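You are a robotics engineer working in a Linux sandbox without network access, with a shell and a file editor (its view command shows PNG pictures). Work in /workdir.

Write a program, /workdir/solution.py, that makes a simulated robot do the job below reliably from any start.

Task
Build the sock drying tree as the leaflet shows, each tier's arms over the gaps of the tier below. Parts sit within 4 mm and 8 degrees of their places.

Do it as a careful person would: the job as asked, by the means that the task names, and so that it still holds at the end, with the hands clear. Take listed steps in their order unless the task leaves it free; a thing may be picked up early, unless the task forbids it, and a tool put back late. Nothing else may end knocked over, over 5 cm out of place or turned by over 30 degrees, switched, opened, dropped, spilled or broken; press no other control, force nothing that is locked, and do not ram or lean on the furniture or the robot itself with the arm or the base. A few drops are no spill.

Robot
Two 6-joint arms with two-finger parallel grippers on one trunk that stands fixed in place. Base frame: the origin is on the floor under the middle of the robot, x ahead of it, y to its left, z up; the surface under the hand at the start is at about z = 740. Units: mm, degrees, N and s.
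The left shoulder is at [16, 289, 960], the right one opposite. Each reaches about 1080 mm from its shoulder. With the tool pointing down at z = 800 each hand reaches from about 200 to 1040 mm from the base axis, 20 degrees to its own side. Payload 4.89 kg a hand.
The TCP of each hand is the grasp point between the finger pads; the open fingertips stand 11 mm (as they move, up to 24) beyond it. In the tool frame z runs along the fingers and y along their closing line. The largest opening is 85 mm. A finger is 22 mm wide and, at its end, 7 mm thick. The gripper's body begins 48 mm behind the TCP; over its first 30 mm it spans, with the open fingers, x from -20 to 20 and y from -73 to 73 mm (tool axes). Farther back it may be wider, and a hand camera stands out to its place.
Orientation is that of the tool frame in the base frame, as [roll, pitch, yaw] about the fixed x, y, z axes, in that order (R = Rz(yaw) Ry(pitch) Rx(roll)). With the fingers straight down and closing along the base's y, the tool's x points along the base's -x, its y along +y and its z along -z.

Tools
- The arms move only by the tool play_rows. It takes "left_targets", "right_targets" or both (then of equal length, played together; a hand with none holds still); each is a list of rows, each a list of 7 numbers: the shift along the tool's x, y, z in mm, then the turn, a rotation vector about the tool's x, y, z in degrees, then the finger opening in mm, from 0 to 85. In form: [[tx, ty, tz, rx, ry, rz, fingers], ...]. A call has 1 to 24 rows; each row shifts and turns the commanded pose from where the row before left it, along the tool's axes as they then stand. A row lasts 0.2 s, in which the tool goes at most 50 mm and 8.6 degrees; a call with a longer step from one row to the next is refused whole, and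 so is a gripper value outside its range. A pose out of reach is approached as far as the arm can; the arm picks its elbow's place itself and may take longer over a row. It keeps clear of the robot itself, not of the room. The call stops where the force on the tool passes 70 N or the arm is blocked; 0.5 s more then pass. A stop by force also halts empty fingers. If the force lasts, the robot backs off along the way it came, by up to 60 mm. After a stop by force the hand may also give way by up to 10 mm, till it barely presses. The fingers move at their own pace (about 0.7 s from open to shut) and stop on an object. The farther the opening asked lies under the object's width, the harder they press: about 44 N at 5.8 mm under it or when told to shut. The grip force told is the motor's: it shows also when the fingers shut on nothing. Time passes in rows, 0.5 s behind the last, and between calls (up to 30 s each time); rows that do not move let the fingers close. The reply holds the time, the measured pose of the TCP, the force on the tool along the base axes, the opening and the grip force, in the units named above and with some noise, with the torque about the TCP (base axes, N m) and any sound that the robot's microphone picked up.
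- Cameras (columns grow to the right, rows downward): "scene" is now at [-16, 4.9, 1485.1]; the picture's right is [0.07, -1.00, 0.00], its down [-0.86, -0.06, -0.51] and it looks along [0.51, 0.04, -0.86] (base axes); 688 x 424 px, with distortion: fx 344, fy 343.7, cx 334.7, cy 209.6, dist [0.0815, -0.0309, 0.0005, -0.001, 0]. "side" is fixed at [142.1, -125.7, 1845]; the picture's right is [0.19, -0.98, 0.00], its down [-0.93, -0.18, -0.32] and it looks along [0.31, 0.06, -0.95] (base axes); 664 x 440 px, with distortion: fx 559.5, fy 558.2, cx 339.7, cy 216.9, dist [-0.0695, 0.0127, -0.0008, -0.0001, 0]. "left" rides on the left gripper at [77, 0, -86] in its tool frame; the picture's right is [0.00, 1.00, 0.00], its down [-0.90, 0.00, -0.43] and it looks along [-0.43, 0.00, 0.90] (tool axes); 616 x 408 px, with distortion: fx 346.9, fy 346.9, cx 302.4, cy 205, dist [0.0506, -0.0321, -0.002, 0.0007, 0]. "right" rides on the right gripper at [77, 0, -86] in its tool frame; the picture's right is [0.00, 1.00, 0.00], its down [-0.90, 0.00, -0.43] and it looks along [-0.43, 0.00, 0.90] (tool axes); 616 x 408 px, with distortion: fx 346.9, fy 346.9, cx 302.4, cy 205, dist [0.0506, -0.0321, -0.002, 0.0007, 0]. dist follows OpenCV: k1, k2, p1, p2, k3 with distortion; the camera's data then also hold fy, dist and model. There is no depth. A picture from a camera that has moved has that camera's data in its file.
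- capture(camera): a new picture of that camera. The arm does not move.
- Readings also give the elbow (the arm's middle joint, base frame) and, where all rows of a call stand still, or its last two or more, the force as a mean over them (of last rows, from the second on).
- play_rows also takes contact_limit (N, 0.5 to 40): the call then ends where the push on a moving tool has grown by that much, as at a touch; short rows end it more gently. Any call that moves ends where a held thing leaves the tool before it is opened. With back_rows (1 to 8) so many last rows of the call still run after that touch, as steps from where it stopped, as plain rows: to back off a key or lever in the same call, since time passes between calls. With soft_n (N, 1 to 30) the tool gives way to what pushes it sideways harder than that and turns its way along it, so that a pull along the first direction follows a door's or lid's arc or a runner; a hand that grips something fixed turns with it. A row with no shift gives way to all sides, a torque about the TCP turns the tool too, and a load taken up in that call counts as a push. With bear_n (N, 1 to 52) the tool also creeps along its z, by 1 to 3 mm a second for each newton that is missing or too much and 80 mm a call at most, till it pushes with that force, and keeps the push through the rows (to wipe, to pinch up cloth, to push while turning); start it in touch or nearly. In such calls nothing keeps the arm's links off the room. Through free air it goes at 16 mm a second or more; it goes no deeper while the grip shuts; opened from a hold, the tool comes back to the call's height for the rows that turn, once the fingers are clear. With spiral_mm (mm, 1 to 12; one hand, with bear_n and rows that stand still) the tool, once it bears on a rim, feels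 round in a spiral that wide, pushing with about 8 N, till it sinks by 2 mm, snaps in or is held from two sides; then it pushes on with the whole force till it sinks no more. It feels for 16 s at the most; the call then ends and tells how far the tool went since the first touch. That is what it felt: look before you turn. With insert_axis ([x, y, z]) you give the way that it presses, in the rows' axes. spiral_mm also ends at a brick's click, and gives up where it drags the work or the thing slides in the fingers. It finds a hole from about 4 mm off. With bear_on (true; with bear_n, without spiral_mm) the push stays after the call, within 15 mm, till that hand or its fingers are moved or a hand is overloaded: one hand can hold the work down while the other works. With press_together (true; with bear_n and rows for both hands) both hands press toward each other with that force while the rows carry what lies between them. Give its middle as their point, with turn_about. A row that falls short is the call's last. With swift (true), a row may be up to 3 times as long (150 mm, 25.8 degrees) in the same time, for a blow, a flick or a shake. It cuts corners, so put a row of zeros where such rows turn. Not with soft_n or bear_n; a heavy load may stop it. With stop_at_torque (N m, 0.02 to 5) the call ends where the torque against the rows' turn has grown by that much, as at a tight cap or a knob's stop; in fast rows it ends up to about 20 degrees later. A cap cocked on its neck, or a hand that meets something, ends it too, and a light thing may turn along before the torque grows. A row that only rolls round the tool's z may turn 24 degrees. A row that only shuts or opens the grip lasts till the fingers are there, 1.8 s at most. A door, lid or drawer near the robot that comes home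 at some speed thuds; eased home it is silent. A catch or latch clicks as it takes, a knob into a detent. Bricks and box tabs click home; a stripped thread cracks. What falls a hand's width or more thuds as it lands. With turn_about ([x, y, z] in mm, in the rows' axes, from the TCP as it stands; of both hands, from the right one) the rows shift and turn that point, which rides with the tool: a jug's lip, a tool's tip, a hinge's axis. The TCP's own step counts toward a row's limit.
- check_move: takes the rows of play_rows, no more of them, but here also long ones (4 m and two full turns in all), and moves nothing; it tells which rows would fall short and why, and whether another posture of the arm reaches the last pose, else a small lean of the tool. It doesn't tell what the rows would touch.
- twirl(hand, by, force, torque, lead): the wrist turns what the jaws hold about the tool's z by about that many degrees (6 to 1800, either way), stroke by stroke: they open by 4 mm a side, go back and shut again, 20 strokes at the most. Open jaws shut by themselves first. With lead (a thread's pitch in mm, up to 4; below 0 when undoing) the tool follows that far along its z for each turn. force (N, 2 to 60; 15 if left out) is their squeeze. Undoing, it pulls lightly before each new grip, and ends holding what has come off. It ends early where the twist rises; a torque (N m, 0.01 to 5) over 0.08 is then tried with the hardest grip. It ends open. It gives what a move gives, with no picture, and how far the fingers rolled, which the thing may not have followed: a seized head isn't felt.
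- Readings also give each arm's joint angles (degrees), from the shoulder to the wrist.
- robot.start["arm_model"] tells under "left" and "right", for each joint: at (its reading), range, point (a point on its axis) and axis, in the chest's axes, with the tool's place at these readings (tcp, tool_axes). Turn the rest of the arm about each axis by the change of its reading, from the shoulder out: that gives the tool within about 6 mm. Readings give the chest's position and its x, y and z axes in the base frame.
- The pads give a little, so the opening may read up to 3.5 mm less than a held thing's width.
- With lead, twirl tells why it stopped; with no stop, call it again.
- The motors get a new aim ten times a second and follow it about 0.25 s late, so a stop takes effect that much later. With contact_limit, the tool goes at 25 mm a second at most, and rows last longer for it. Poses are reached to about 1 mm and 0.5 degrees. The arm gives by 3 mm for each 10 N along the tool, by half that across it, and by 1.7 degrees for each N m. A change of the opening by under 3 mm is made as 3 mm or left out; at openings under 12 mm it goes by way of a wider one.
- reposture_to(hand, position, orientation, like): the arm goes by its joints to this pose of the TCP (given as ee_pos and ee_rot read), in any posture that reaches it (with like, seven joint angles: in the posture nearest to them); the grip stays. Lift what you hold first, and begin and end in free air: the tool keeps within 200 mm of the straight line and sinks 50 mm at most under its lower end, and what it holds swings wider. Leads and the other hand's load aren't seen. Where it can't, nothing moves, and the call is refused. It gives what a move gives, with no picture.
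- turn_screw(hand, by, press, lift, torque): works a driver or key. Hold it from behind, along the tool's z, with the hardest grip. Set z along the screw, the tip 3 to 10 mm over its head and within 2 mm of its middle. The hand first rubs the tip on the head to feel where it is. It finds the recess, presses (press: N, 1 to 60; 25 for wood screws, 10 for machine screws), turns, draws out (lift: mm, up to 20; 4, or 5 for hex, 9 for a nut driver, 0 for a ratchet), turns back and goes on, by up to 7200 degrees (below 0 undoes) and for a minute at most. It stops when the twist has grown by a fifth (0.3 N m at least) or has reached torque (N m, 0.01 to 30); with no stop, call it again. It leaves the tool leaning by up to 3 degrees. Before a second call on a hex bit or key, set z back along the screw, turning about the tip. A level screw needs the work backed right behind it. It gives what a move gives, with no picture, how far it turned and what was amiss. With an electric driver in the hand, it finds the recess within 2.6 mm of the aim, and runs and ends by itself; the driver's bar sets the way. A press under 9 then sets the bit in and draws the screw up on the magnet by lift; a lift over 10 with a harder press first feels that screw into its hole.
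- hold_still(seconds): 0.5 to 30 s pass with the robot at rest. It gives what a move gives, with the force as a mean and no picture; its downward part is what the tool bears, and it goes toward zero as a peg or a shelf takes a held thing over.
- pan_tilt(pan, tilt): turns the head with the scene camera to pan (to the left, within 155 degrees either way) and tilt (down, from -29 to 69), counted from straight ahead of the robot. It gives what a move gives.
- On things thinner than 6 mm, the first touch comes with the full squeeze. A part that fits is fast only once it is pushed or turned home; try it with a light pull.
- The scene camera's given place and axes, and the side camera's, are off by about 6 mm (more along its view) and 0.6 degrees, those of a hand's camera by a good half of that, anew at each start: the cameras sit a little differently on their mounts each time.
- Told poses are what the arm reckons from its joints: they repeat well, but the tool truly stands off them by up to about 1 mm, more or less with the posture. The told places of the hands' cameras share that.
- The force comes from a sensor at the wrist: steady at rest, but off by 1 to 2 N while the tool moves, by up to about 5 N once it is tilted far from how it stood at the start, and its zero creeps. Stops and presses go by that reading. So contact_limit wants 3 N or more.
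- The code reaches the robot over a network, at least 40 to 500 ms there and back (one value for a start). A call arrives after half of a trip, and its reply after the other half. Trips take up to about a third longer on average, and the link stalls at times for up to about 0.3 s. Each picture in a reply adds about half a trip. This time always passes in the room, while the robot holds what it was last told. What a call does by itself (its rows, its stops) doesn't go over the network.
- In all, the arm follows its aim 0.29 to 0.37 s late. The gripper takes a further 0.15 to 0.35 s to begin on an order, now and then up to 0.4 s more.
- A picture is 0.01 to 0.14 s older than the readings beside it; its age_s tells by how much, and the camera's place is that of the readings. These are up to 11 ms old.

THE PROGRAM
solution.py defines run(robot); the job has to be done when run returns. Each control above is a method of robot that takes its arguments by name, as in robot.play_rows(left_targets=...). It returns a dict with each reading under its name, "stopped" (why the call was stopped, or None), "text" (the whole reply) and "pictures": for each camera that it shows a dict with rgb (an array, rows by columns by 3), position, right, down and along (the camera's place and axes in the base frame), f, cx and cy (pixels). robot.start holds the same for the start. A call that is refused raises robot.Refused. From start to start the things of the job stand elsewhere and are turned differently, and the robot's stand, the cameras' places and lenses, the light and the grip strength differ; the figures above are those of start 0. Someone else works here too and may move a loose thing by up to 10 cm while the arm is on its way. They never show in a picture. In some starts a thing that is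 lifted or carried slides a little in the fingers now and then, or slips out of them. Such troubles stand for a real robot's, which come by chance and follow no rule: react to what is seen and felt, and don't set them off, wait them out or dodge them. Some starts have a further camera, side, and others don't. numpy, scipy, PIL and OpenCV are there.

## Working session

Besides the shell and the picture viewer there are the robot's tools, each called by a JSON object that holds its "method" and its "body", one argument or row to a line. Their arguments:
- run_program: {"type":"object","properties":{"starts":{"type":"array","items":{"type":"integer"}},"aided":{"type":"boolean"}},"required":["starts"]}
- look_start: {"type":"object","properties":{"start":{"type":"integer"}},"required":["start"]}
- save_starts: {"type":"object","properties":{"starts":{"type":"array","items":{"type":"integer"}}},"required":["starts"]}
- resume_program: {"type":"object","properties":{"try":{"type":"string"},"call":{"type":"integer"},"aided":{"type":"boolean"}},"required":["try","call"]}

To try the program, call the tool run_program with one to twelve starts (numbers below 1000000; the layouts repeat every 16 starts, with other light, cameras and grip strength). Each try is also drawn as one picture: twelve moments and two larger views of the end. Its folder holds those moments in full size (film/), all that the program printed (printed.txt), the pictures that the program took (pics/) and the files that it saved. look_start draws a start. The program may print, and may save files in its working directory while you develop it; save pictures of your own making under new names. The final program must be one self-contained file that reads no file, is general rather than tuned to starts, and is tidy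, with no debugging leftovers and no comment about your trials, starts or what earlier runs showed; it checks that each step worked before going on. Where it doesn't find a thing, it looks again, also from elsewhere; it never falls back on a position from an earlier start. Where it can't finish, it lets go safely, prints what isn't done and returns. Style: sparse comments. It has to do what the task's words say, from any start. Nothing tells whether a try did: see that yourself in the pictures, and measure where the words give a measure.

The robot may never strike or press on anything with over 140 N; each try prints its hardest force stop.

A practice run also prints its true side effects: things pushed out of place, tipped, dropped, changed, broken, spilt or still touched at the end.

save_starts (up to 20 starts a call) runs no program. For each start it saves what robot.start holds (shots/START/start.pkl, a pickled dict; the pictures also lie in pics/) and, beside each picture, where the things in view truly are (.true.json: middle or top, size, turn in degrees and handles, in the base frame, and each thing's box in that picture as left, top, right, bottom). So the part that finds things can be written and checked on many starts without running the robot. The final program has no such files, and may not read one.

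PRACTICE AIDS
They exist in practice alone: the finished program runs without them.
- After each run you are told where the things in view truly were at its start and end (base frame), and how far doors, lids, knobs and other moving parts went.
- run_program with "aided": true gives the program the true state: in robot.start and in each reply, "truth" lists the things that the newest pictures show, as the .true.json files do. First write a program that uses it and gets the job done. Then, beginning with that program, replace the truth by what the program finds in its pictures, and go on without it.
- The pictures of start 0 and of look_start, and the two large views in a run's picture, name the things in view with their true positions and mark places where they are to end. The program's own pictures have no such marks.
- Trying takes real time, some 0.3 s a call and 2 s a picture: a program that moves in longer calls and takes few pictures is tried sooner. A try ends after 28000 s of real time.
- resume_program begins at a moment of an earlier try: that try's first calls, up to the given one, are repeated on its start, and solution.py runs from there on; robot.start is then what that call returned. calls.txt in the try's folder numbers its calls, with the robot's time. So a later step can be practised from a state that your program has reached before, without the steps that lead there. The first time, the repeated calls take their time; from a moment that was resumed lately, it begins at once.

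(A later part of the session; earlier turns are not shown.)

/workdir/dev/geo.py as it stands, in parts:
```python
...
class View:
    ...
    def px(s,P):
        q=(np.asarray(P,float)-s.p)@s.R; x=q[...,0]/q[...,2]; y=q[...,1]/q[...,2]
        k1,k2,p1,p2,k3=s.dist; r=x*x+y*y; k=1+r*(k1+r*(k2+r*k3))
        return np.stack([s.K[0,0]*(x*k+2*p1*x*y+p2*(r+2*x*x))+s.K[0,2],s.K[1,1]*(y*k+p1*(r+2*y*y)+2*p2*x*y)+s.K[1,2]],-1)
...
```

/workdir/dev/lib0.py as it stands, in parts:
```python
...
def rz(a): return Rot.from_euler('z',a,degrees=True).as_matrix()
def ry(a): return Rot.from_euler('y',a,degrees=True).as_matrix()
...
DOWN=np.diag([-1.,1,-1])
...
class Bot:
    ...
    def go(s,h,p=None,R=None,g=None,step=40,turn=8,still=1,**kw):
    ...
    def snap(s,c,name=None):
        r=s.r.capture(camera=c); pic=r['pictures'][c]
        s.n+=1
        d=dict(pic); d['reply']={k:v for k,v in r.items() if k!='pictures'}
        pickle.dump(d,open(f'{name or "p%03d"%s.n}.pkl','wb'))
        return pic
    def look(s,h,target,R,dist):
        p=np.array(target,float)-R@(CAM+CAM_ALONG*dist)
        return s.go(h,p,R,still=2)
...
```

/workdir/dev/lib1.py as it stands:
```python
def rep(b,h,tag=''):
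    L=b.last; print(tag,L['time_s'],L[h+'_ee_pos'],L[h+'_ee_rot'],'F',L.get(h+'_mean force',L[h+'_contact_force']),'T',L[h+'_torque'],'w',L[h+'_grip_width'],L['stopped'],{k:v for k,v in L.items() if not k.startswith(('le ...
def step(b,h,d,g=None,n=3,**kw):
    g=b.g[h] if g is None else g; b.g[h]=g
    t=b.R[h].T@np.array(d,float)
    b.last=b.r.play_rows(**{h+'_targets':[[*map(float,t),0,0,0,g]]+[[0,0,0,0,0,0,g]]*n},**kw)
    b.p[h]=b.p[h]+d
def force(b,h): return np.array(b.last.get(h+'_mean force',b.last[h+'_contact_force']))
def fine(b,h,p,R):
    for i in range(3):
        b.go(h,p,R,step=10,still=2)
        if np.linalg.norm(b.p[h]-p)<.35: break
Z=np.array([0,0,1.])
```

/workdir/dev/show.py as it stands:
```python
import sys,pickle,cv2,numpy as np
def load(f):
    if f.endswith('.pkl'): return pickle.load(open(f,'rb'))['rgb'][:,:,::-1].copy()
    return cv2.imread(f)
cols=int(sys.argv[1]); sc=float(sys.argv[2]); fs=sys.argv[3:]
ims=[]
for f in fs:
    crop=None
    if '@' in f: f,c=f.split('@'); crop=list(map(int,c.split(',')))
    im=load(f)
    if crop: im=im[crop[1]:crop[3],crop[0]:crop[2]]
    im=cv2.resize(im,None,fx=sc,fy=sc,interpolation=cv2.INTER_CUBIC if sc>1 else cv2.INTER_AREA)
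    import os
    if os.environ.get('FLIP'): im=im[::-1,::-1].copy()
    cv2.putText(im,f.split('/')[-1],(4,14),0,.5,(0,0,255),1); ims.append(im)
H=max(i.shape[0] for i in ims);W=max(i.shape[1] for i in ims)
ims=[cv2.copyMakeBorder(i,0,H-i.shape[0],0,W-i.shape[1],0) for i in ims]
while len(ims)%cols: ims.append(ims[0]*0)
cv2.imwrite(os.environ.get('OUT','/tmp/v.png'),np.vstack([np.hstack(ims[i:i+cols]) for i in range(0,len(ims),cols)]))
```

{"method": "resume_program", "body": {
  "try": "004_start3",
  "call": 51,
  "aided": true
}}

```text
start 3: the program ran to its end; ended at 177 s after 57 calls; force stops 0; side effects: none; picture: runs/005_start3/film.png
truly, at the start (base frame, mm): drying tree foot middle [439.0, 4.0, 758.0], turned -13.0 degrees; tree stem middle [532.0, 284.0, 784.0], turned -80.0 degrees; wooden arm middle [333.0, -248.0, 762.0], turned -180.0 degrees; wooden arm middle [367.0, -248.0, 762.0], turned 0.0 degrees; wooden arm middle [399.0, -248.0, 762.0], turned 0.0 degrees; tree stem middle [447.0, 381.0, 784.0], turned -40.0 degrees; wooden arm middle [431.0, -248.0, 762.0], turned 0.0 degrees; wooden arm middle [463.0, -248.0, 762.0], turned 0.0 degrees; wooden arm middle [493.0, -248.0, 762.0], turned -180.0 degrees; tree stem middle [348.0, 284.0, 784.0], turned -110.0 degrees; wooden arm middle [527.0, -248.0, 762.0], turned 0.0 degrees; wooden arm middle [559.0, -248.0, 762.0], turned 0.0 degrees; wooden arm middle [589.0, -248.0, 762.0], turned -180.0 degrees; wooden finial middle [335.0, 401.0, 767.0], turned -90.0 degrees; grey dowel tray middle [462.0, -250.0, 751.0], turned -90.0 degrees; drying tree leaflet middle [826.0, -17.0, 873.0], turned -90.0 degrees
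truly, at the end (base frame, mm): drying tree foot middle [439.0, 4.0, 758.0], turned -13.0 degrees; tree stem middle [442.0, -4.0, 797.0], turned -71.0 degrees; wooden arm middle [334.0, -248.0, 762.0], turned 180.0 degrees; wooden arm middle [367.0, -248.0, 762.0], turned 0.0 degrees; wooden arm middle [399.0, -248.0, 762.0], turned 0.0 degrees; tree stem middle [447.0, 381.0, 784.0], turned -40.0 degrees; wooden arm middle [460.0, -60.0, 835.0], turned 92.0 degrees; wooden arm middle [463.0, -248.0, 762.0], turned 0.0 degrees; wooden arm middle [494.0, -248.0, 762.0], turned 180.0 degrees; tree stem middle [348.0, 284.0, 784.0], turned -110.0 degrees; wooden arm middle [527.0, -248.0, 762.0], turned 0.0 degrees; wooden arm middle [559.0, -248.0, 762.0], turned 0.0 degrees; wooden arm middle [591.0, -248.0, 762.0], turned 0.0 degrees; wooden finial middle [335.0, 401.0, 767.0], turned -90.0 degrees; grey dowel tray middle [463.0, -250.0, 751.0], turned -90.0 degrees; grey stem tray middle [440.0, 337.0, 751.0], turned -90.0 degrees
4.8, 130.3, 90.0, 98.5] []
right go [464.2 -78.4 872.2] -> [464.2 -78.9 872. ] err 0.51 rot 0.24 None F [0.0, 0.4, 0.6] w 12.0 t 124.4 q [25.5, 15.7, 0.0, 114.8, 130.3, 90.0, 98.5] []
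right go [464.2 -78.4 872.2] -> [463.9 -77.8 872. ] err 0.74 rot 0.59 None F [0.3, -0.2, -0.2] w 12.0 t 126.0 q [25.7, 15.6, 0.0, 115.1, 130.9, 90.2, 99.1] []
0 depth -2.8 Fax -0.2 [-0.4  0.2  0. ] [463.8, -76.8, 870.8] [-0.1, 0.0, 0.0] []
1 depth -1.6 Fax -0.2 [-0.6  0.4  0.2] [463.5, -76.0, 870.0] [-0.1, -0.1, 0.0] []
2 depth -0.3 Fax -0.2 [-0.8  0.4  0.4] [463.5, -75.0, 869.0] [-0.11, -0.06, 0.0] []
3 depth 0.9 Fax 0.0 [-0.8 -0.1  0.2] [463.4, -74.2, 868.1] [-0.04, -0.04, 0.0] []
4 depth 2.6 Fax -0.2 [-0.5 -0.  -0.1] [463.2, -73.0, 867.0] [-0.05, 0.03, 0.01] []
5 depth 4.1 Fax -0.3 [-0.4  0.4  0.1] [463.1, -72.0, 865.8] [-0.09, -0.05, 0.0] []
6 depth 6.1 Fax -0.4 [-0.7  0.4  0. ] [462.6, -70.4, 864.7] [-0.09, -0.01, 0.01] []
7 depth 7.3 Fax -0.1 [-0.8 -0.1  0.1] [461.3, -69.9, 863.8] [-0.01, -0.08, 0.0] []
8 depth 9.1 Fax 0.1 [-0.8 -0.3  0.2] [461.2, -68.5, 862.7] [-0.01, -0.05, 0.0] []
9 depth 10.3 Fax -0.1 [-0.6  0.1  0. ] [461.1, -67.9, 861.6] [-0.01, -0.06, 0.01] []
10 depth 11.8 Fax 0.2 [-0.6 -0.5 -0.1] [460.9, -66.8, 860.6] [0.05, 0.01, 0.01] []
11 depth 13.3 Fax -0.0 [-1.  -0.2  0. ] [460.7, -65.8, 859.5] [0.02, -0.09, -0.01] []
12 depth 15.4 Fax -0.4 [-0.7 -0.1 -0.4] [460.1, -64.4, 858.0] [-0.02, 0.02, 0.0] []
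13 depth 17.0 Fax -0.4 [-1.  -0.2 -0.5] [460.2, -63.3, 856.7] [-0.02, -0.02, 0.0] []
14 depth 18.2 Fax -0.0 [-0.8 -0.4 -0.2] [460.0, -62.5, 855.8] [0.04, -0.05, -0.01] []
15 depth 19.8 Fax 0.8 [-0.3 -0.5  0.7] [459.5, -61.4, 854.8] [0.09, 0.02, -0.01] []
16 depth 21.1 Fax 1.0 [-0.5 -1.   0.6] [459.5, -60.5, 853.8] [0.17, 0.04, 0.02] []
17 depth 23.1 Fax 1.1 [-0.4 -0.7  1. ] [459.1, -59.0, 852.5] [0.0, 0.07, 0.03] []
18 depth 23.3 Fax 4.2 [-0.2 -2.8  3.3] [459.0, -58.8, 852.5] [-0.04, 0.09, 0.05] []
19 depth 23.4 Fax 8.2 [ 1.  -5.8  5.7] [458.6, -58.6, 852.6] [-0.05, 0.06, 0.04] []
20 depth 23.8 Fax 11.8 [ 0.3 -8.8  8.2] [458.9, -58.0, 852.6] [-0.15, 0.14, 0.11] []
21 depth 23.9 Fax 14.3 [  1.2 -10.   10.3] [458.7, -58.0, 852.5] [-0.14, 0.12, 0.09] []
0 depth 23.8 Fax 11.2 [ 1.2 -7.6  8.2]
1 depth 23.7 Fax 7.1 [ 0.  -4.8  5.4]
2 depth 23.7 Fax 4.7 [-0.3 -3.6  3.4]
3 depth 23.6 Fax 1.0 [-0.3 -1.   0.5]
right go [458.3 -59.5 912.9] -> [458.7 -59.  912.5] err 0.78 rot 0.17 None F [-0.4, -0.4, -0.1] w 30.4 t 176.1 q [27.8, 13.0, 0.0, 111.1, 124.3, 90.2, 101.2] []
```

```bash
cd /workdir/runs/005*; pwd; cat printed.txt | cut -c1-150 | head -30 ;  FLIP=1 python3 /workdir/dev/show.py 3 1 a_pre.pkl a_pre3.pkl a_held.pkl a_over0.pkl a_over1.pkl a_over3.pkl a_side1.pkl a_side2.pkl a_side3.pkl; tail -1 calls.txt
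```

```text
/workdir/runs/005_start3
left go [ 439.  200. 1000.] -> [ 438.3  199.9 1000.9] err 1.14 rot 0.14 None F [-0.4, -0.5, -0.3] w 84.8 t 89.5 q [12.4, -6.7, 0.0, 117.4, 110.7, 90.1
left go [389.2  55.7 914. ] -> [389.9  55.2 913.9] err 0.82 rot 0.27 None F [-0.2, 1.4, 0.0] w 84.8 t 92.6 q [23.0, 2.7, 0.0, 142.7, 175.8, 72.4, -27.
right go [ 400. -250.  950.] -> [ 400.  -249.7  949.7] err 0.42 rot 0.21 None F [1.6, 1.4, 1.5] w 85.2 t 94.8 q [-25.8, -13.6, 0.0, 138.1, 97.3, 46.3,
right go [ 431.  -258.6  862.6] -> [ 430.9 -259.   862.4] err 0.46 rot 0.31 None F [0.1, 0.7, 1.5] w 24.0 t 101.8 q [-22.7, 2.6, 0.0, 140.8, 122.2, 49
right go [ 431.  -258.6  802.6] -> [ 431.1 -258.2  802.9] err 0.51 rot 0.31 None F [1.1, 0.4, 1.5] w 24.0 t 104.7 q [-22.6, 14.1, 0.0, 143.5, 136.4, 4
right go [ 431.  -258.6  802.6] -> [ 431.1 -258.2  803. ] err 0.57 rot 0.43 None F [1.1, 0.2, 1.6] w 24.0 t 106.2 q [-22.6, 14.1, 0.0, 143.5, 136.5, 4
right go [ 431.  -258.6  802.6] -> [ 431.  -259.1  801.9] err 0.86 rot 0.50 None F [1.0, 0.9, 1.4] w 24.0 t 107.8 q [-22.6, 14.1, 0.0, 143.8, 137.5, 4
right go [ 431.  -258.6  772.6] -> [ 431.  -258.9  772.7] err 0.31 rot 0.31 None F [-0.4, 0.7, 1.6] w 24.0 t 110.0 q [-22.8, 20.5, 0.0, 144.1, 143.4, 
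down 110.0 [431.0, -258.9, 772.7] [179.8, -45.1, 90.4] F [-0.13, 0.65, 1.59] T [-0.19, -0.01, 0.04] w 24.0 None {}
right go [ 431.  -258.9  772.7] -> [ 430.9 -258.9  772.7] err 0.10 rot 0.37 None F [0.4, 0.6, 1.6] w 12.0 t 112.8 q [-22.7, 20.5, 0.0, 144.0, 143.1, 4
grip 112.8 [430.9, -258.9, 772.7] [-179.7, -45.0, 90.0] F [0.17, 0.41, 1.45] T [-0.23, 0.07, 0.09] w 12.0 None {}
right go [ 430.9 -258.9  812.7] -> [ 430.9 -258.8  813. ] err 0.32 rot 0.10 None F [0.7, 1.0, 0.8] w 12.0 t 115.2 q [-22.6, 12.0, 0.0, 143.0, 133.6, 4
right go [ 430.9 -258.8  923. ] -> [ 430.4 -258.9  923.1] err 0.52 rot 0.00 None F [0.8, 0.8, 1.0] w 12.0 t 117.3 q [-22.7, -6.3, 0.0, 136.3, 108.5, 4
right go [ 471.4 -102.1  897. ] -> [ 471.9 -101.9  897.3] err 0.61 rot 0.44 None F [0.4, -0.5, -0.7] w 12.0 t 120.0 q [22.6, 12.1, 0.0, 115.1, 127.6, 
right go [464.2 -78.4 872.2] -> [464.2 -78.8 871.9] err 0.47 rot 0.24 None F [0.2, 0.3, 0.6] w 12.0 t 122.9 q [25.5, 15.7, 0.0, 114.8, 130.3, 90.0, 98
right go [464.2 -78.4 872.2] -> [464.2 -78.9 872. ] err 0.51 rot 0.24 None F [0.0, 0.4, 0.6] w 12.0 t 124.4 q [25.5, 15.7, 0.0, 114.8, 130.3, 90.0, 98
right go [464.2 -78.4 872.2] -> [463.9 -77.8 872. ] err 0.74 rot 0.59 None F [0.3, -0.2, -0.2] w 12.0 t 126.0 q [25.7, 15.6, 0.0, 115.1, 130.9, 90.2, 
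0 depth -2.8 Fax -0.2 [-0.4  0.2  0. ] [463.8, -76.8, 870.8] [-0.1, 0.0, 0.0] []
1 depth -1.6 Fax -0.2 [-0.6  0.4  0.2] [463.5, -76.0, 870.0] [-0.1, -0.1, 0.0] []
2 depth -0.3 Fax -0.2 [-0.8  0.4  0.4] [463.5, -75.0, 869.0] [-0.11, -0.06, 0.0] []
3 depth 0.9 Fax 0.0 [-0.8 -0.1  0.2] [463.4, -74.2, 868.1] [-0.04, -0.04, 0.0] []
4 depth 2.6 Fax -0.2 [-0.5 -0.  -0.1] [463.2, -73.0, 867.0] [-0.05, 0.03, 0.01] []
5 depth 4.1 Fax -0.3 [-0.4  0.4  0.1] [463.1, -72.0, 865.8] [-0.09, -0.05, 0.0] []
6 depth 6.1 Fax -0.4 [-0.7  0.4  0. ] [462.6, -70.4, 864.7] [-0.09, -0.01, 0.01] []
7 depth 7.3 Fax -0.1 [-0.8 -0.1  0.1] [461.3, -69.9, 863.8] [-0.01, -0.08, 0.0] []
8 depth 9.1 Fax 0.1 [-0.8 -0.3  0.2] [461.2, -68.5, 862.7] [-0.01, -0.05, 0.0] []
9 depth 10.3 Fax -0.1 [-0.6  0.1  0. ] [461.1, -67.9, 861.6] [-0.01, -0.06, 0.01] []
10 depth 11.8 Fax 0.2 [-0.6 -0.5 -0.1] [460.9, -66.8, 860.6] [0.05, 0.01, 0.01] []
11 depth 13.3 Fax -0.0 [-1.  -0.2  0. ] [460.7, -65.8, 859.5] [0.02, -0.09, -0.01] []
12 depth 15.4 Fax -0.4 [-0.7 -0.1 -0.4] [460.1, -64.4, 858.0] [-0.02, 0.02, 0.0] []
108 176.7 s capture
```

View /tmp/v.png

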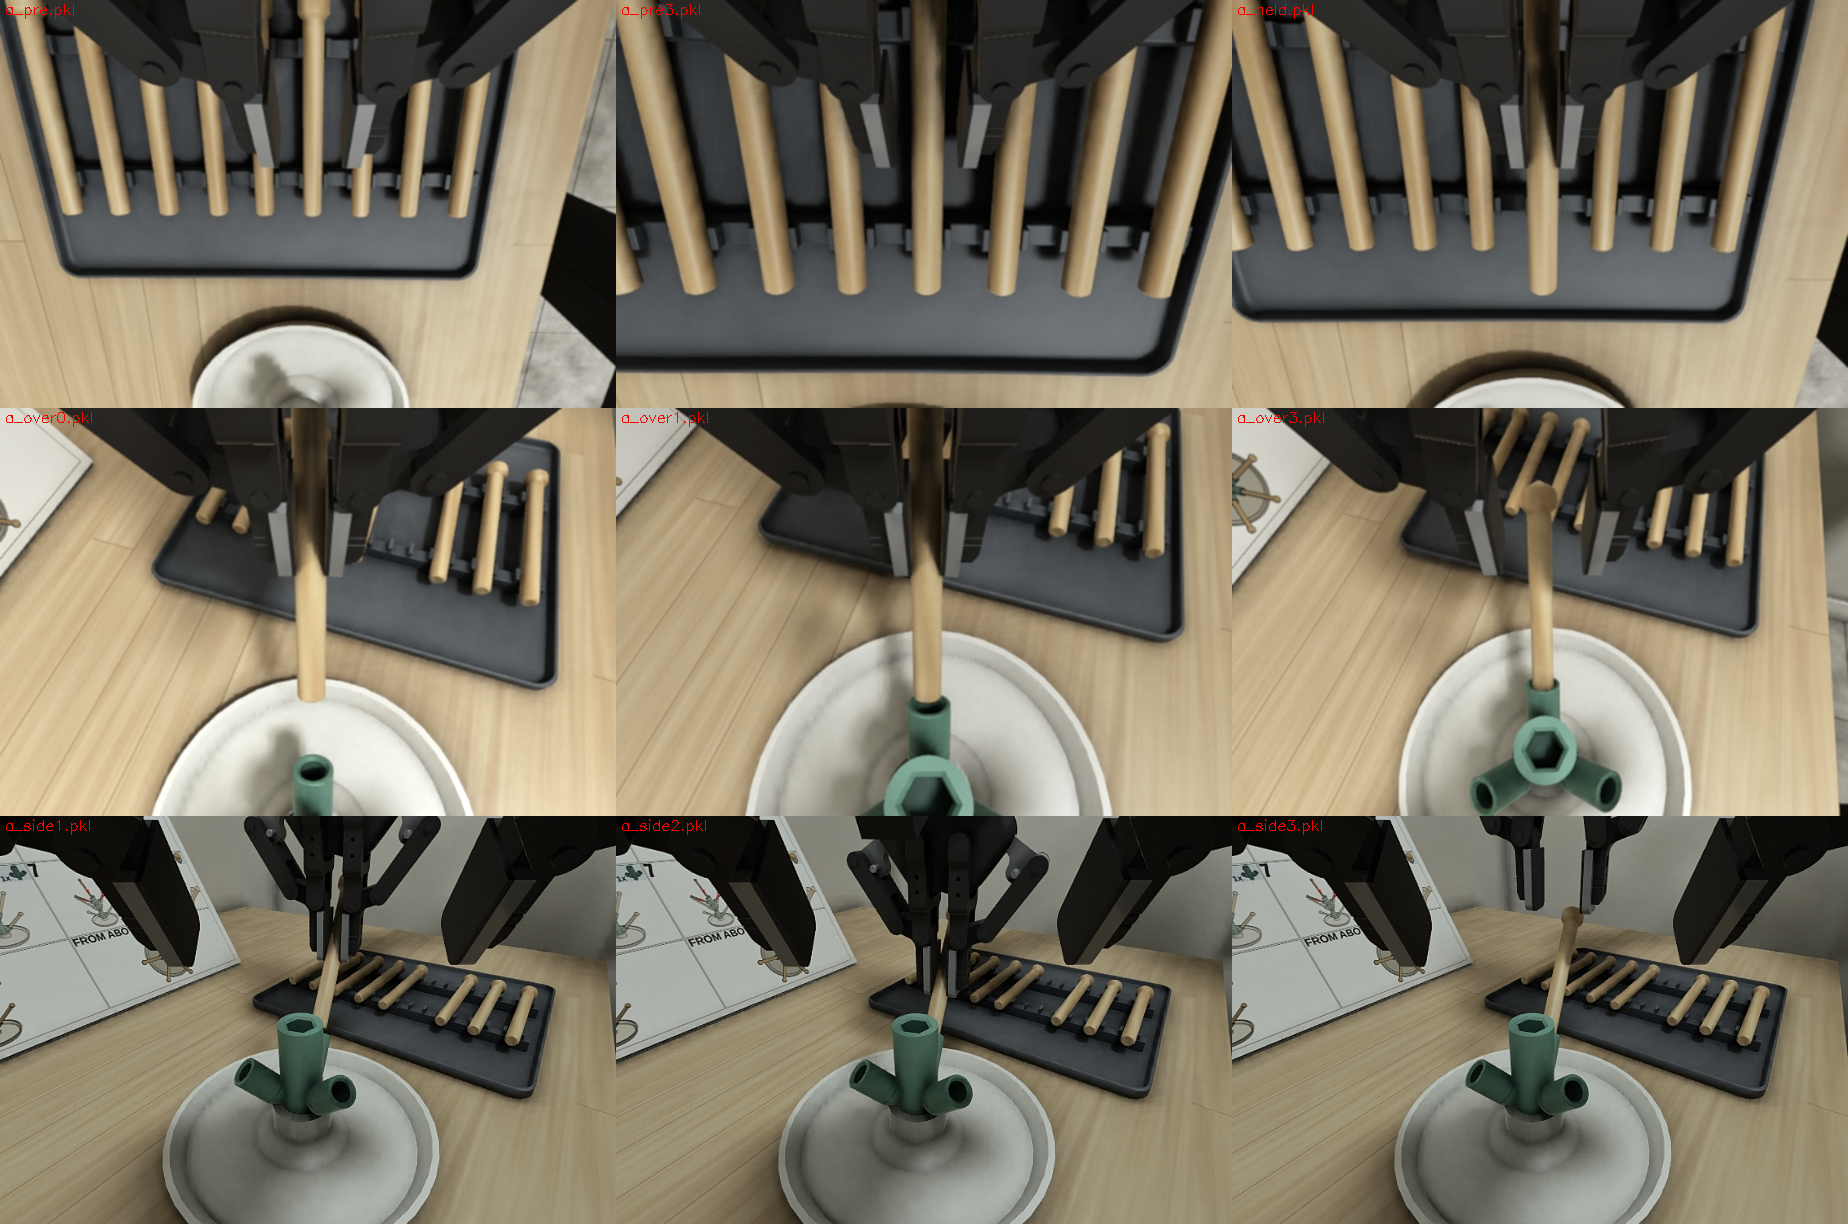

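```bash
cd /workdir/dev
cat > e5.py <<'E'
def run(robot):
    b=Bot(robot)
    for rows in ([[0,0,0,0,0,-100,30]],[[0,0,0,0,0,150,30]],[[0,900,0,0,0,0,30]],[[130,0,0,0,0,0,30],[50,0,0,0,0,0,30]]):
        r=robot.check_move(right_targets=rows); print({k:v for k,v in r.items() if k not in('pictures','truth')})
    fin=np.array([335.,401,789])
    b.go('right',[439,-250,1000],DOWN,g=85)
    b.go('left',[400,300,1000],DOWN,g=50)
    b.go('left',fin+[0,0,70]); b.snap('left','f_pre')
    b.go('left',fin+[0,0,6],step=10,still=2); b.snap('left','f_pre2')
    b.go('left',g=0,still=3); b.snap('left','f_grip')
    b.go('left',fin+[0,0,100],step=10); b.snap('left','f_held')
    P=np.array([430,150,1000.])
    b.go('left',P,rz(0)@DOWN)
    b.go('right',[430,-100,1000],rz(90)@ry(-60)@DOWN)
    b.look('right',P-30*Z,rz(90)@ry(-65)@DOWN,175); b.snap('right','f_side0')
    b.go('left',P,rz(-30)@DOWN); b.snap('right','f_side1')
    b.go('left',P,rz(-90)@DOWN); b.snap('right','f_side2')
    b.go('left',P,DOWN)
    b.look('right',P+50*Z,rz(90)@ry(-65)@DOWN,330); b.snap('right','g_side0')
    b.go('left',P,rz(-90)@DOWN); b.snap('right','g_side1')
    b.go('left',[439,4,900],rz(0)@DOWN)
    b.go('right',[430,-200,1000])
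    b.look('right',[439,4,850],rz(110)@ry(-50)@DOWN,230)
    fine(b,'left',np.array([439,4,836+44+6+4.]),rz(15)@DOWN); b.snap('right','f_over_side'); b.snap('left','f_over')
    for i in range(22):
        step(b,'left',-1.5*Z); print(b.last['left_ee_pos'],force(b,'left'))
        if force(b,'left')[2]>12: break
    step(b,'left',4*Z); step(b,'left',0*Z,g=50); b.go('left',b.p['left']+60*Z); b.snap('right','f_done'); b.snap('left','f_done2')
E
cat lib0.py lib1.py e5.py > ../solution.py
```

```text
(no output)
```

{"method": "resume_program", "body": {
  "try": "005_start3",
  "call": 108
}}

```text
start 3: the program ran to its end; ended at 266 s after 55 calls; force stops 0; side effects: none; picture: runs/006_start3/film.png
truly, at the start (base frame, mm): drying tree foot middle [439.0, 4.0, 758.0], turned -13.0 degrees; tree stem middle [532.0, 284.0, 784.0], turned -80.0 degrees; wooden arm middle [333.0, -248.0, 762.0], turned -180.0 degrees; wooden arm middle [367.0, -248.0, 762.0], turned 0.0 degrees; wooden arm middle [399.0, -248.0, 762.0], turned 0.0 degrees; tree stem middle [447.0, 381.0, 784.0], turned -40.0 degrees; wooden arm middle [431.0, -248.0, 762.0], turned 0.0 degrees; wooden arm middle [463.0, -248.0, 762.0], turned 0.0 degrees; wooden arm middle [493.0, -248.0, 762.0], turned -180.0 degrees; tree stem middle [348.0, 284.0, 784.0], turned -110.0 degrees; wooden arm middle [527.0, -248.0, 762.0], turned 0.0 degrees; wooden arm middle [559.0, -248.0, 762.0], turned 0.0 degrees; wooden arm middle [589.0, -248.0, 762.0], turned -180.0 degrees; wooden finial middle [335.0, 401.0, 767.0], turned -90.0 degrees; grey dowel tray middle [462.0, -250.0, 751.0], turned -90.0 degrees; drying tree leaflet middle [826.0, -17.0, 873.0], turned -90.0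 degrees
truly, at the end (base frame, mm): drying tree foot middle [439.0, 4.0, 758.0], turned -13.0 degrees; tree stem middle [441.0, -4.0, 797.0], turned -72.0 degrees; wooden arm middle [334.0, -248.0, 762.0], turned 180.0 degrees; wooden arm middle [367.0, -248.0, 762.0], turned 0.0 degrees; wooden arm middle [399.0, -248.0, 762.0], turned 0.0 degrees; tree stem middle [447.0, 381.0, 784.0], turned -40.0 degrees; wooden arm middle [460.0, -60.0, 835.0], turned 92.0 degrees; wooden arm middle [463.0, -248.0, 762.0], turned 0.0 degrees; wooden arm middle [494.0, -248.0, 762.0], turned 180.0 degrees; tree stem middle [348.0, 284.0, 784.0], turned -110.0 degrees; wooden arm middle [527.0, -248.0, 762.0], turned 0.0 degrees; wooden arm middle [559.0, -248.0, 762.0], turned 0.0 degrees; wooden arm middle [591.0, -248.0, 762.0], turned 0.0 degrees; wooden finial middle [438.0, 4.0, 846.0], turned -75.0 degrees; grey dowel tray middle [463.0, -250.0, 751.0], turned -90.0 degrees; drying tree leaflet middle [826.0, -17.0, 873.0], turned -90.0 degrees
eft go [ 430.  150. 1000.] -> [ 430.6  150.4 1000.7] err 1.00 rot 0.35 None F [-0.2, -0.5, -0.6] w 30.0 t 206.9 q [19.2, -3.6, 0.0, 114.6, 110.9, 90.2, -11.1] []
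left go [ 430.  150. 1000.] -> [429.9 149.6 999.6] err 0.57 rot 0.22 None F [-0.4, -0.3, 0.0] w 30.0 t 210.0 q [19.1, -3.6, 0.0, 115.0, 111.3, 89.9, -70.7] []
left go [ 430.  150. 1000.] -> [429.9 149.7 999.3] err 0.77 rot 0.41 None F [-0.1, -0.3, 0.0] w 30.0 t 213.9 q [19.2, -3.6, 0.0, 115.0, 111.4, 90.1, 18.8] []
right go [ 430.   -69.5 1080.8] -> [ 429.5  -69.6 1082. ] err 1.33 rot 0.20 None F [2.0, 1.7, 0.7] w 85.2 t 216.2 q [-0.4, -9.9, 0.0, 129.3, 118.7, 25.2, -90.8] []
left go [ 430.  150. 1000.] -> [ 430.2  149.7 1000.7] err 0.79 rot 0.14 None F [-0.5, -0.3, 0.1] w 30.0 t 220.1 q [19.1, -3.7, 0.0, 114.9, 111.1, 89.9, -70.8] []
left go [439.   4. 900.] -> [438.5   3.6 900.3] err 0.71 rot 0.22 None F [-0.5, 0.2, 0.1] w 30.0 t 224.0 q [33.9, 17.0, 0.0, 107.9, 125.1, 89.9, 33.9] []
right go [ 430. -200. 1000.] -> [ 430.  -199.9 1000.1] err 0.14 rot 0.04 None F [2.1, 1.1, 1.8] w 85.2 t 226.0 q [-21.1, -8.3, 0.0, 131.9, 86.3, 32.3, -132.1] []
right go [475.7 -96.8 911.4] -> [475.6 -96.4 910.7] err 0.84 rot 0.21 None F [1.4, 0.2, 1.6] w 85.2 t 228.1 q [1.9, 14.4, 0.0, 119.2, 113.4, 43.4, -116.8] []
left go [439.   4. 890.] -> [439.5   4.1 889.7] err 0.59 rot 0.30 None F [-0.3, -0.5, 0.1] w 30.0 t 229.8 q [33.9, 18.1, 0.0, 108.2, 126.0, 90.2, 48.9] []
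left go [439.   4. 890.] -> [439.5   4.2 889.8] err 0.57 rot 0.20 None F [-0.1, -0.7, 0.2] w 30.0 t 231.4 q [33.8, 17.9, 0.0, 108.5, 126.5, 89.8, 48.7] []
left go [439.   4. 890.] -> [438.9   4.  890.5] err 0.51 rot 0.30 None F [-0.2, -0.4, 0.1] w 30.0 t 232.9 q [34.0, 18.0, 0.0, 108.2, 125.9, 90.2, 49.0] []
[438.8, 4.1, 888.9] [-0.36 -0.54  0.01]
[438.9, 4.1, 887.6] [-0.31 -0.48  0.12]
[438.8, 3.9, 885.5] [-0.45 -0.37 -0.01]
[438.9, 4.0, 884.7] [-0.69 -0.37 -0.12]
[439.1, 4.0, 883.4] [-0.5  -0.3   0.58]
[438.9, 3.9, 881.2] [-0.28 -0.44 -0.07]
[439.1, 3.9, 880.1] [-0.19 -0.49  0.12]
[438.9, 4.0, 878.6] [-0.26 -0.57  0.27]
[438.5, 3.8, 876.8] [-0.22 -0.43  0.32]
[438.5, 3.9, 875.7] [-0.38 -0.35  0.35]
[438.8, 4.0, 874.3] [ 0.19 -0.05  1.17]
[439.0, 4.0, 874.2] [0.25 0.16 2.75]
[439.2, 3.9, 874.1] [-0.75  0.8   7.77]
[439.3, 3.8, 874.1] [-1.35  1.16 10.46]
[439.0, 3.5, 873.1] [-0.41  1.55 13.15]
left go [438.9   4.  932. ] -> [438.2   3.8 931.4] err 0.94 rot 0.20 None F [-0.4, -0.3, -0.2] w 50.0 t 265.2 q [34.0, 14.7, 0.0, 105.6, 120.2, 90.1, 49.0] []
```

```bash
cd /workdir/runs/006*; pwd; head -4 printed.txt | cut -c1-900; tail -22 printed.txt | cut -c1-70;  FLIP=1 python3 /workdir/dev/show.py 3 1 f_pre.pkl f_held.pkl f_side0.pkl f_side1.pkl f_side2.pkl g_side0.pkl g_side1.pkl f_over_side.pkl f_done.pkl; tail -1 calls.txt
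```

```text
/workdir/runs/006_start3
{'stopped': None, 'text': 'every row is in reach', 'every row is in reach': ''}
{'stopped': None, 'text': 'right hand would fall short: row 1 (row 1: joint 6 at its end (1 is at the shoulder); short by 1.0 mm and 76.0 degrees; another posture of the arm reaches the last pose)', 'right hand would fall short': 'row 1 (row 1: joint 6 at its end (1 is at the shoulder); short by 1.0 mm and 76.0 degrees; another posture of the arm reaches the last pose)'}
{'stopped': None, 'text': 'right hand would fall short: row 1 (row 1: joint 3 at its end (1 is at the shoulder); short by 511.0 mm and 0.0 degrees; no clear posture reaches the last pose from here)', 'right hand would fall short': 'row 1 (row 1: joint 3 at its end (1 is at the shoulder); short by 511.0 mm and 0.0 degrees; no clear posture reaches the last pose from here)'}
{'stopped': None, 'text': 'every row is in reach', 'every row is in reach': ''}
left go [439.   4. 900.] -> [438.5   3.6 900.3] err 0.71 rot 0.22 None
right go [ 430. -200. 1000.] -> [ 430.  -199.9 1000.1] err 0.14 rot 0.
right go [475.7 -96.8 911.4] -> [475.6 -96.4 910.7] err 0.84 rot 0.21 
left go [439.   4. 890.] -> [439.5   4.1 889.7] err 0.59 rot 0.30 None
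left go [439.   4. 890.] -> [439.5   4.2 889.8] err 0.57 rot 0.20 None
left go [439.   4. 890.] -> [438.9   4.  890.5] err 0.51 rot 0.30 None
[438.8, 4.1, 888.9] [-0.36 -0.54  0.01]
[438.9, 4.1, 887.6] [-0.31 -0.48  0.12]
[438.8, 3.9, 885.5] [-0.45 -0.37 -0.01]
[438.9, 4.0, 884.7] [-0.69 -0.37 -0.12]
[439.1, 4.0, 883.4] [-0.5  -0.3   0.58]
[438.9, 3.9, 881.2] [-0.28 -0.44 -0.07]
[439.1, 3.9, 880.1] [-0.19 -0.49  0.12]
[438.9, 4.0, 878.6] [-0.26 -0.57  0.27]
[438.5, 3.8, 876.8] [-0.22 -0.43  0.32]
[438.5, 3.9, 875.7] [-0.38 -0.35  0.35]
[438.8, 4.0, 874.3] [ 0.19 -0.05  1.17]
[439.0, 4.0, 874.2] [0.25 0.16 2.75]
[439.2, 3.9, 874.1] [-0.75  0.8   7.77]
[439.3, 3.8, 874.1] [-1.35  1.16 10.46]
[439.0, 3.5, 873.1] [-0.41  1.55 13.15]
left go [438.9   4.  932. ] -> [438.2   3.8 931.4] err 0.94 rot 0.20 N
163 265.8 s capture
```

View /tmp/v.png

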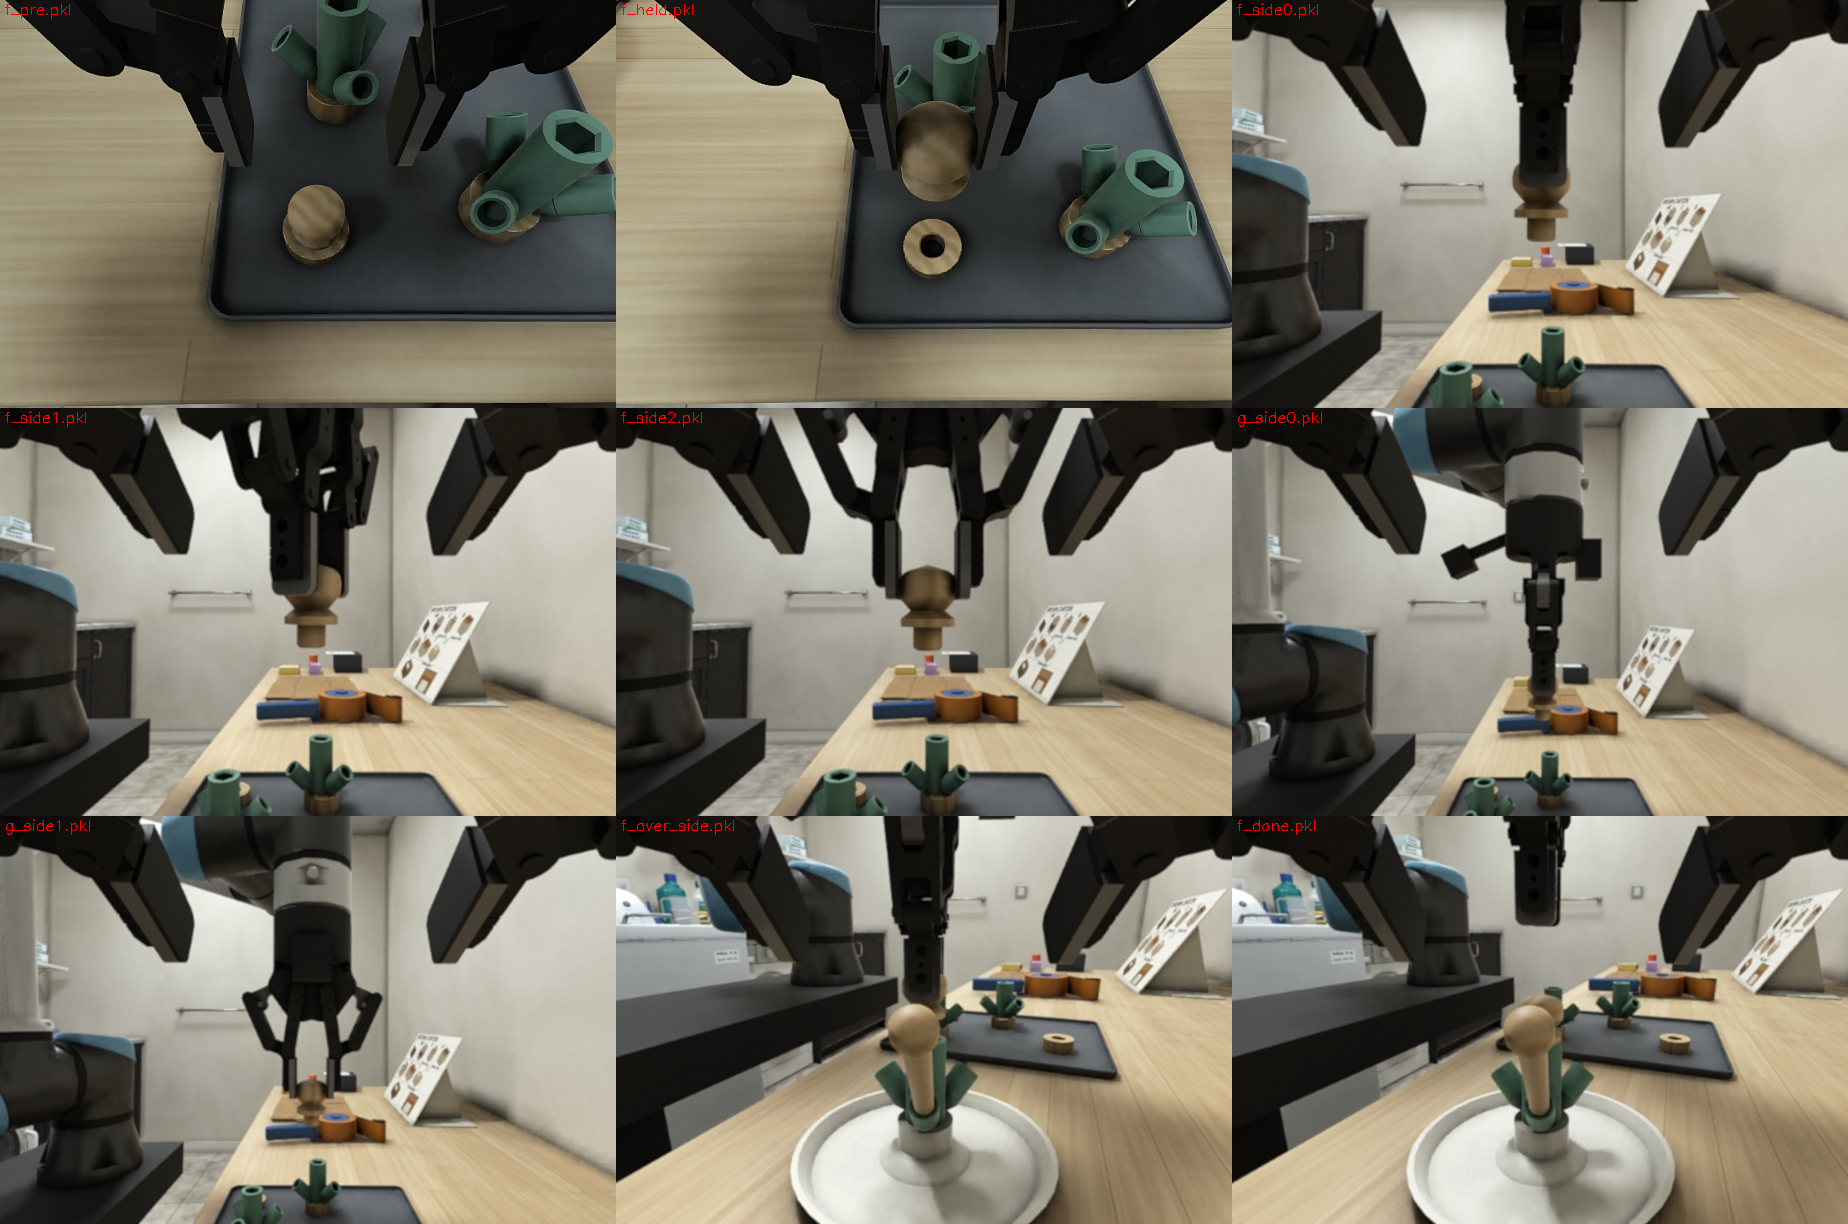

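```bash
cd /workdir/dev
cat > /tmp/a.py <<'E'
import sys; sys.path.insert(0,'/workdir/dev')
from geo import *
def ortho(v,o,ex,ey,W,H,sc=12):
    xs=(np.arange(W*sc)/sc-W/2); ys=(np.arange(H*sc)/sc-H/2)
    P=o+xs[None,:,None]*ex+ys[:,None,None]*ey; u=v.px(P).astype(np.float32)
    im=cv2.remap(v.rgb[:,:,::-1].copy(),u[...,0],u[...,1],cv2.INTER_CUBIC)
    im=np.uint8(255*(im/255.)**.7); ov=im.copy()
    for k in range(0,W,5): cv2.line(ov,(k*sc,0),(k*sc,H*sc),(255,0,0),1); cv2.putText(im,str(k-W//2),(k*sc,12),0,.4,(0,0,255))
    for k in range(0,H,5): cv2.line(ov,(0,k*sc),(W*sc,k*sc),(255,0,0),1); cv2.putText(im,str(k-H//2),(0,k*sc),0,.4,(0,0,255))
    return cv2.addWeighted(im,.7,ov,.3,0)
D='/workdir/runs/006_start3/'
L=[]
for n in ['f_side0','f_side2']:
    v=View(D+n+'.pkl'); t=np.array(v.d['reply']['left_ee_pos'])
    L.append(ortho(v,t-[0,0,25],np.array([1,0,0.]),np.array([0,0,-1.]),50,70))
    print(v.p-t)
v=View('/workdir/runs/002_start0/arms1.pkl')
a=ortho(v,np.array([273,-300.,762]),np.array([1,0,0.]),np.array([0,-1,0.]),30,70); L.append(a)
a=ortho(v,np.array([279,-200.,762]),np.array([1,0,0.]),np.array([0,-1,0.]),30,70); L.append(a)
cv2.imwrite('/tmp/v.png',np.hstack(L))
E
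python3 /tmp/a.py
```

```text
Traceback (most recent call last):
  File "/tmp/a.py", line 14, in <module>
    v=View(D+n+'.pkl'); t=np.array(v.d['reply']['left_ee_pos'])
                                   ~~~~~~~~~~~~^^^^^^^^^^^^^^^
KeyError: 'left_ee_pos'
```

View /tmp/v.png

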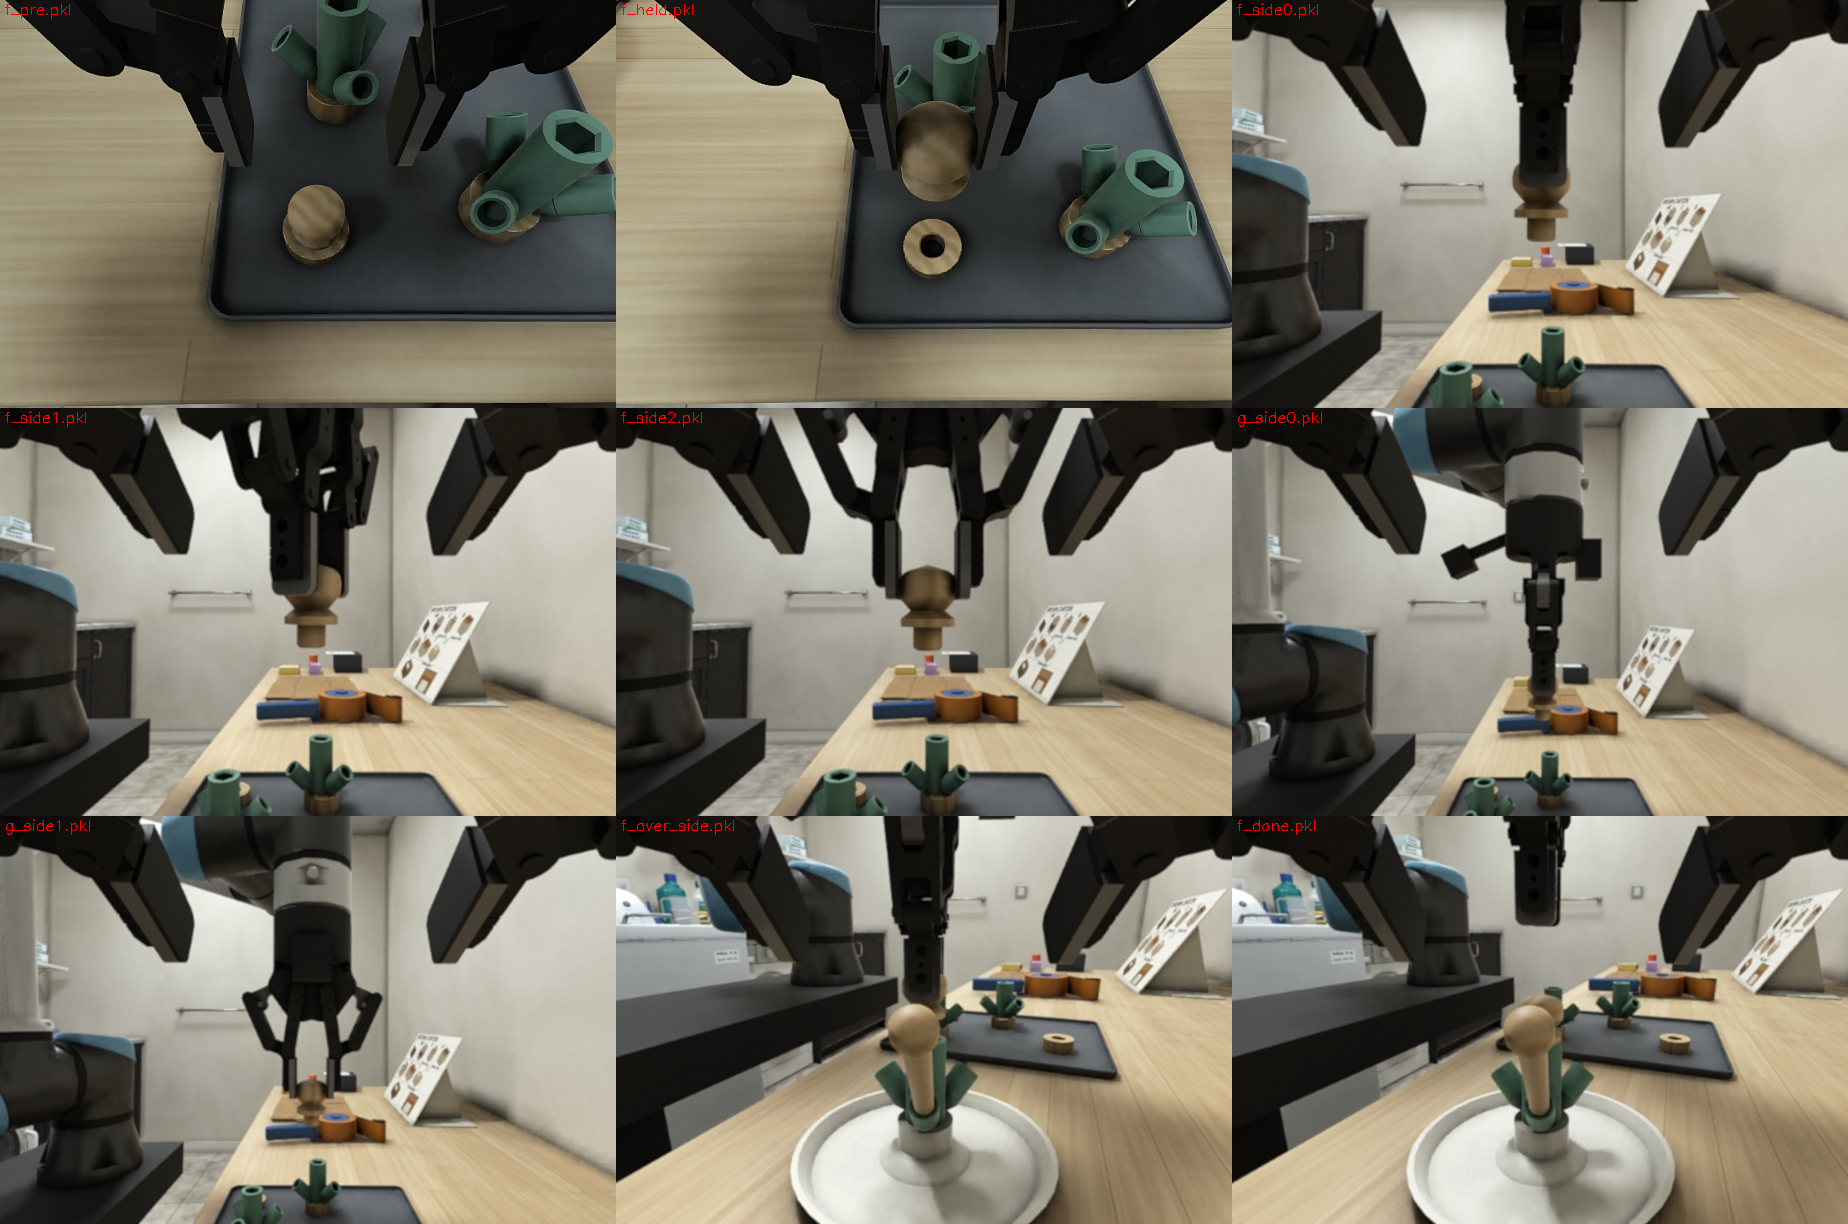

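```bash
cd /workdir/dev; sed -i "s/t=np.array(v.d\['reply'\]\['left_ee_pos'\])/t=np.array([430,150,1000.]); print(v.d['reply'])/" /tmp/a.py; python3 /tmp/a.py
```

```text
{'stopped': None, 'text': 'taken', 'taken': ''}
[ 1.000e-01 -1.744e+02 -3.200e+01]
{'stopped': None, 'text': 'taken', 'taken': ''}
[ 1.000e-01 -1.745e+02 -3.200e+01]
```

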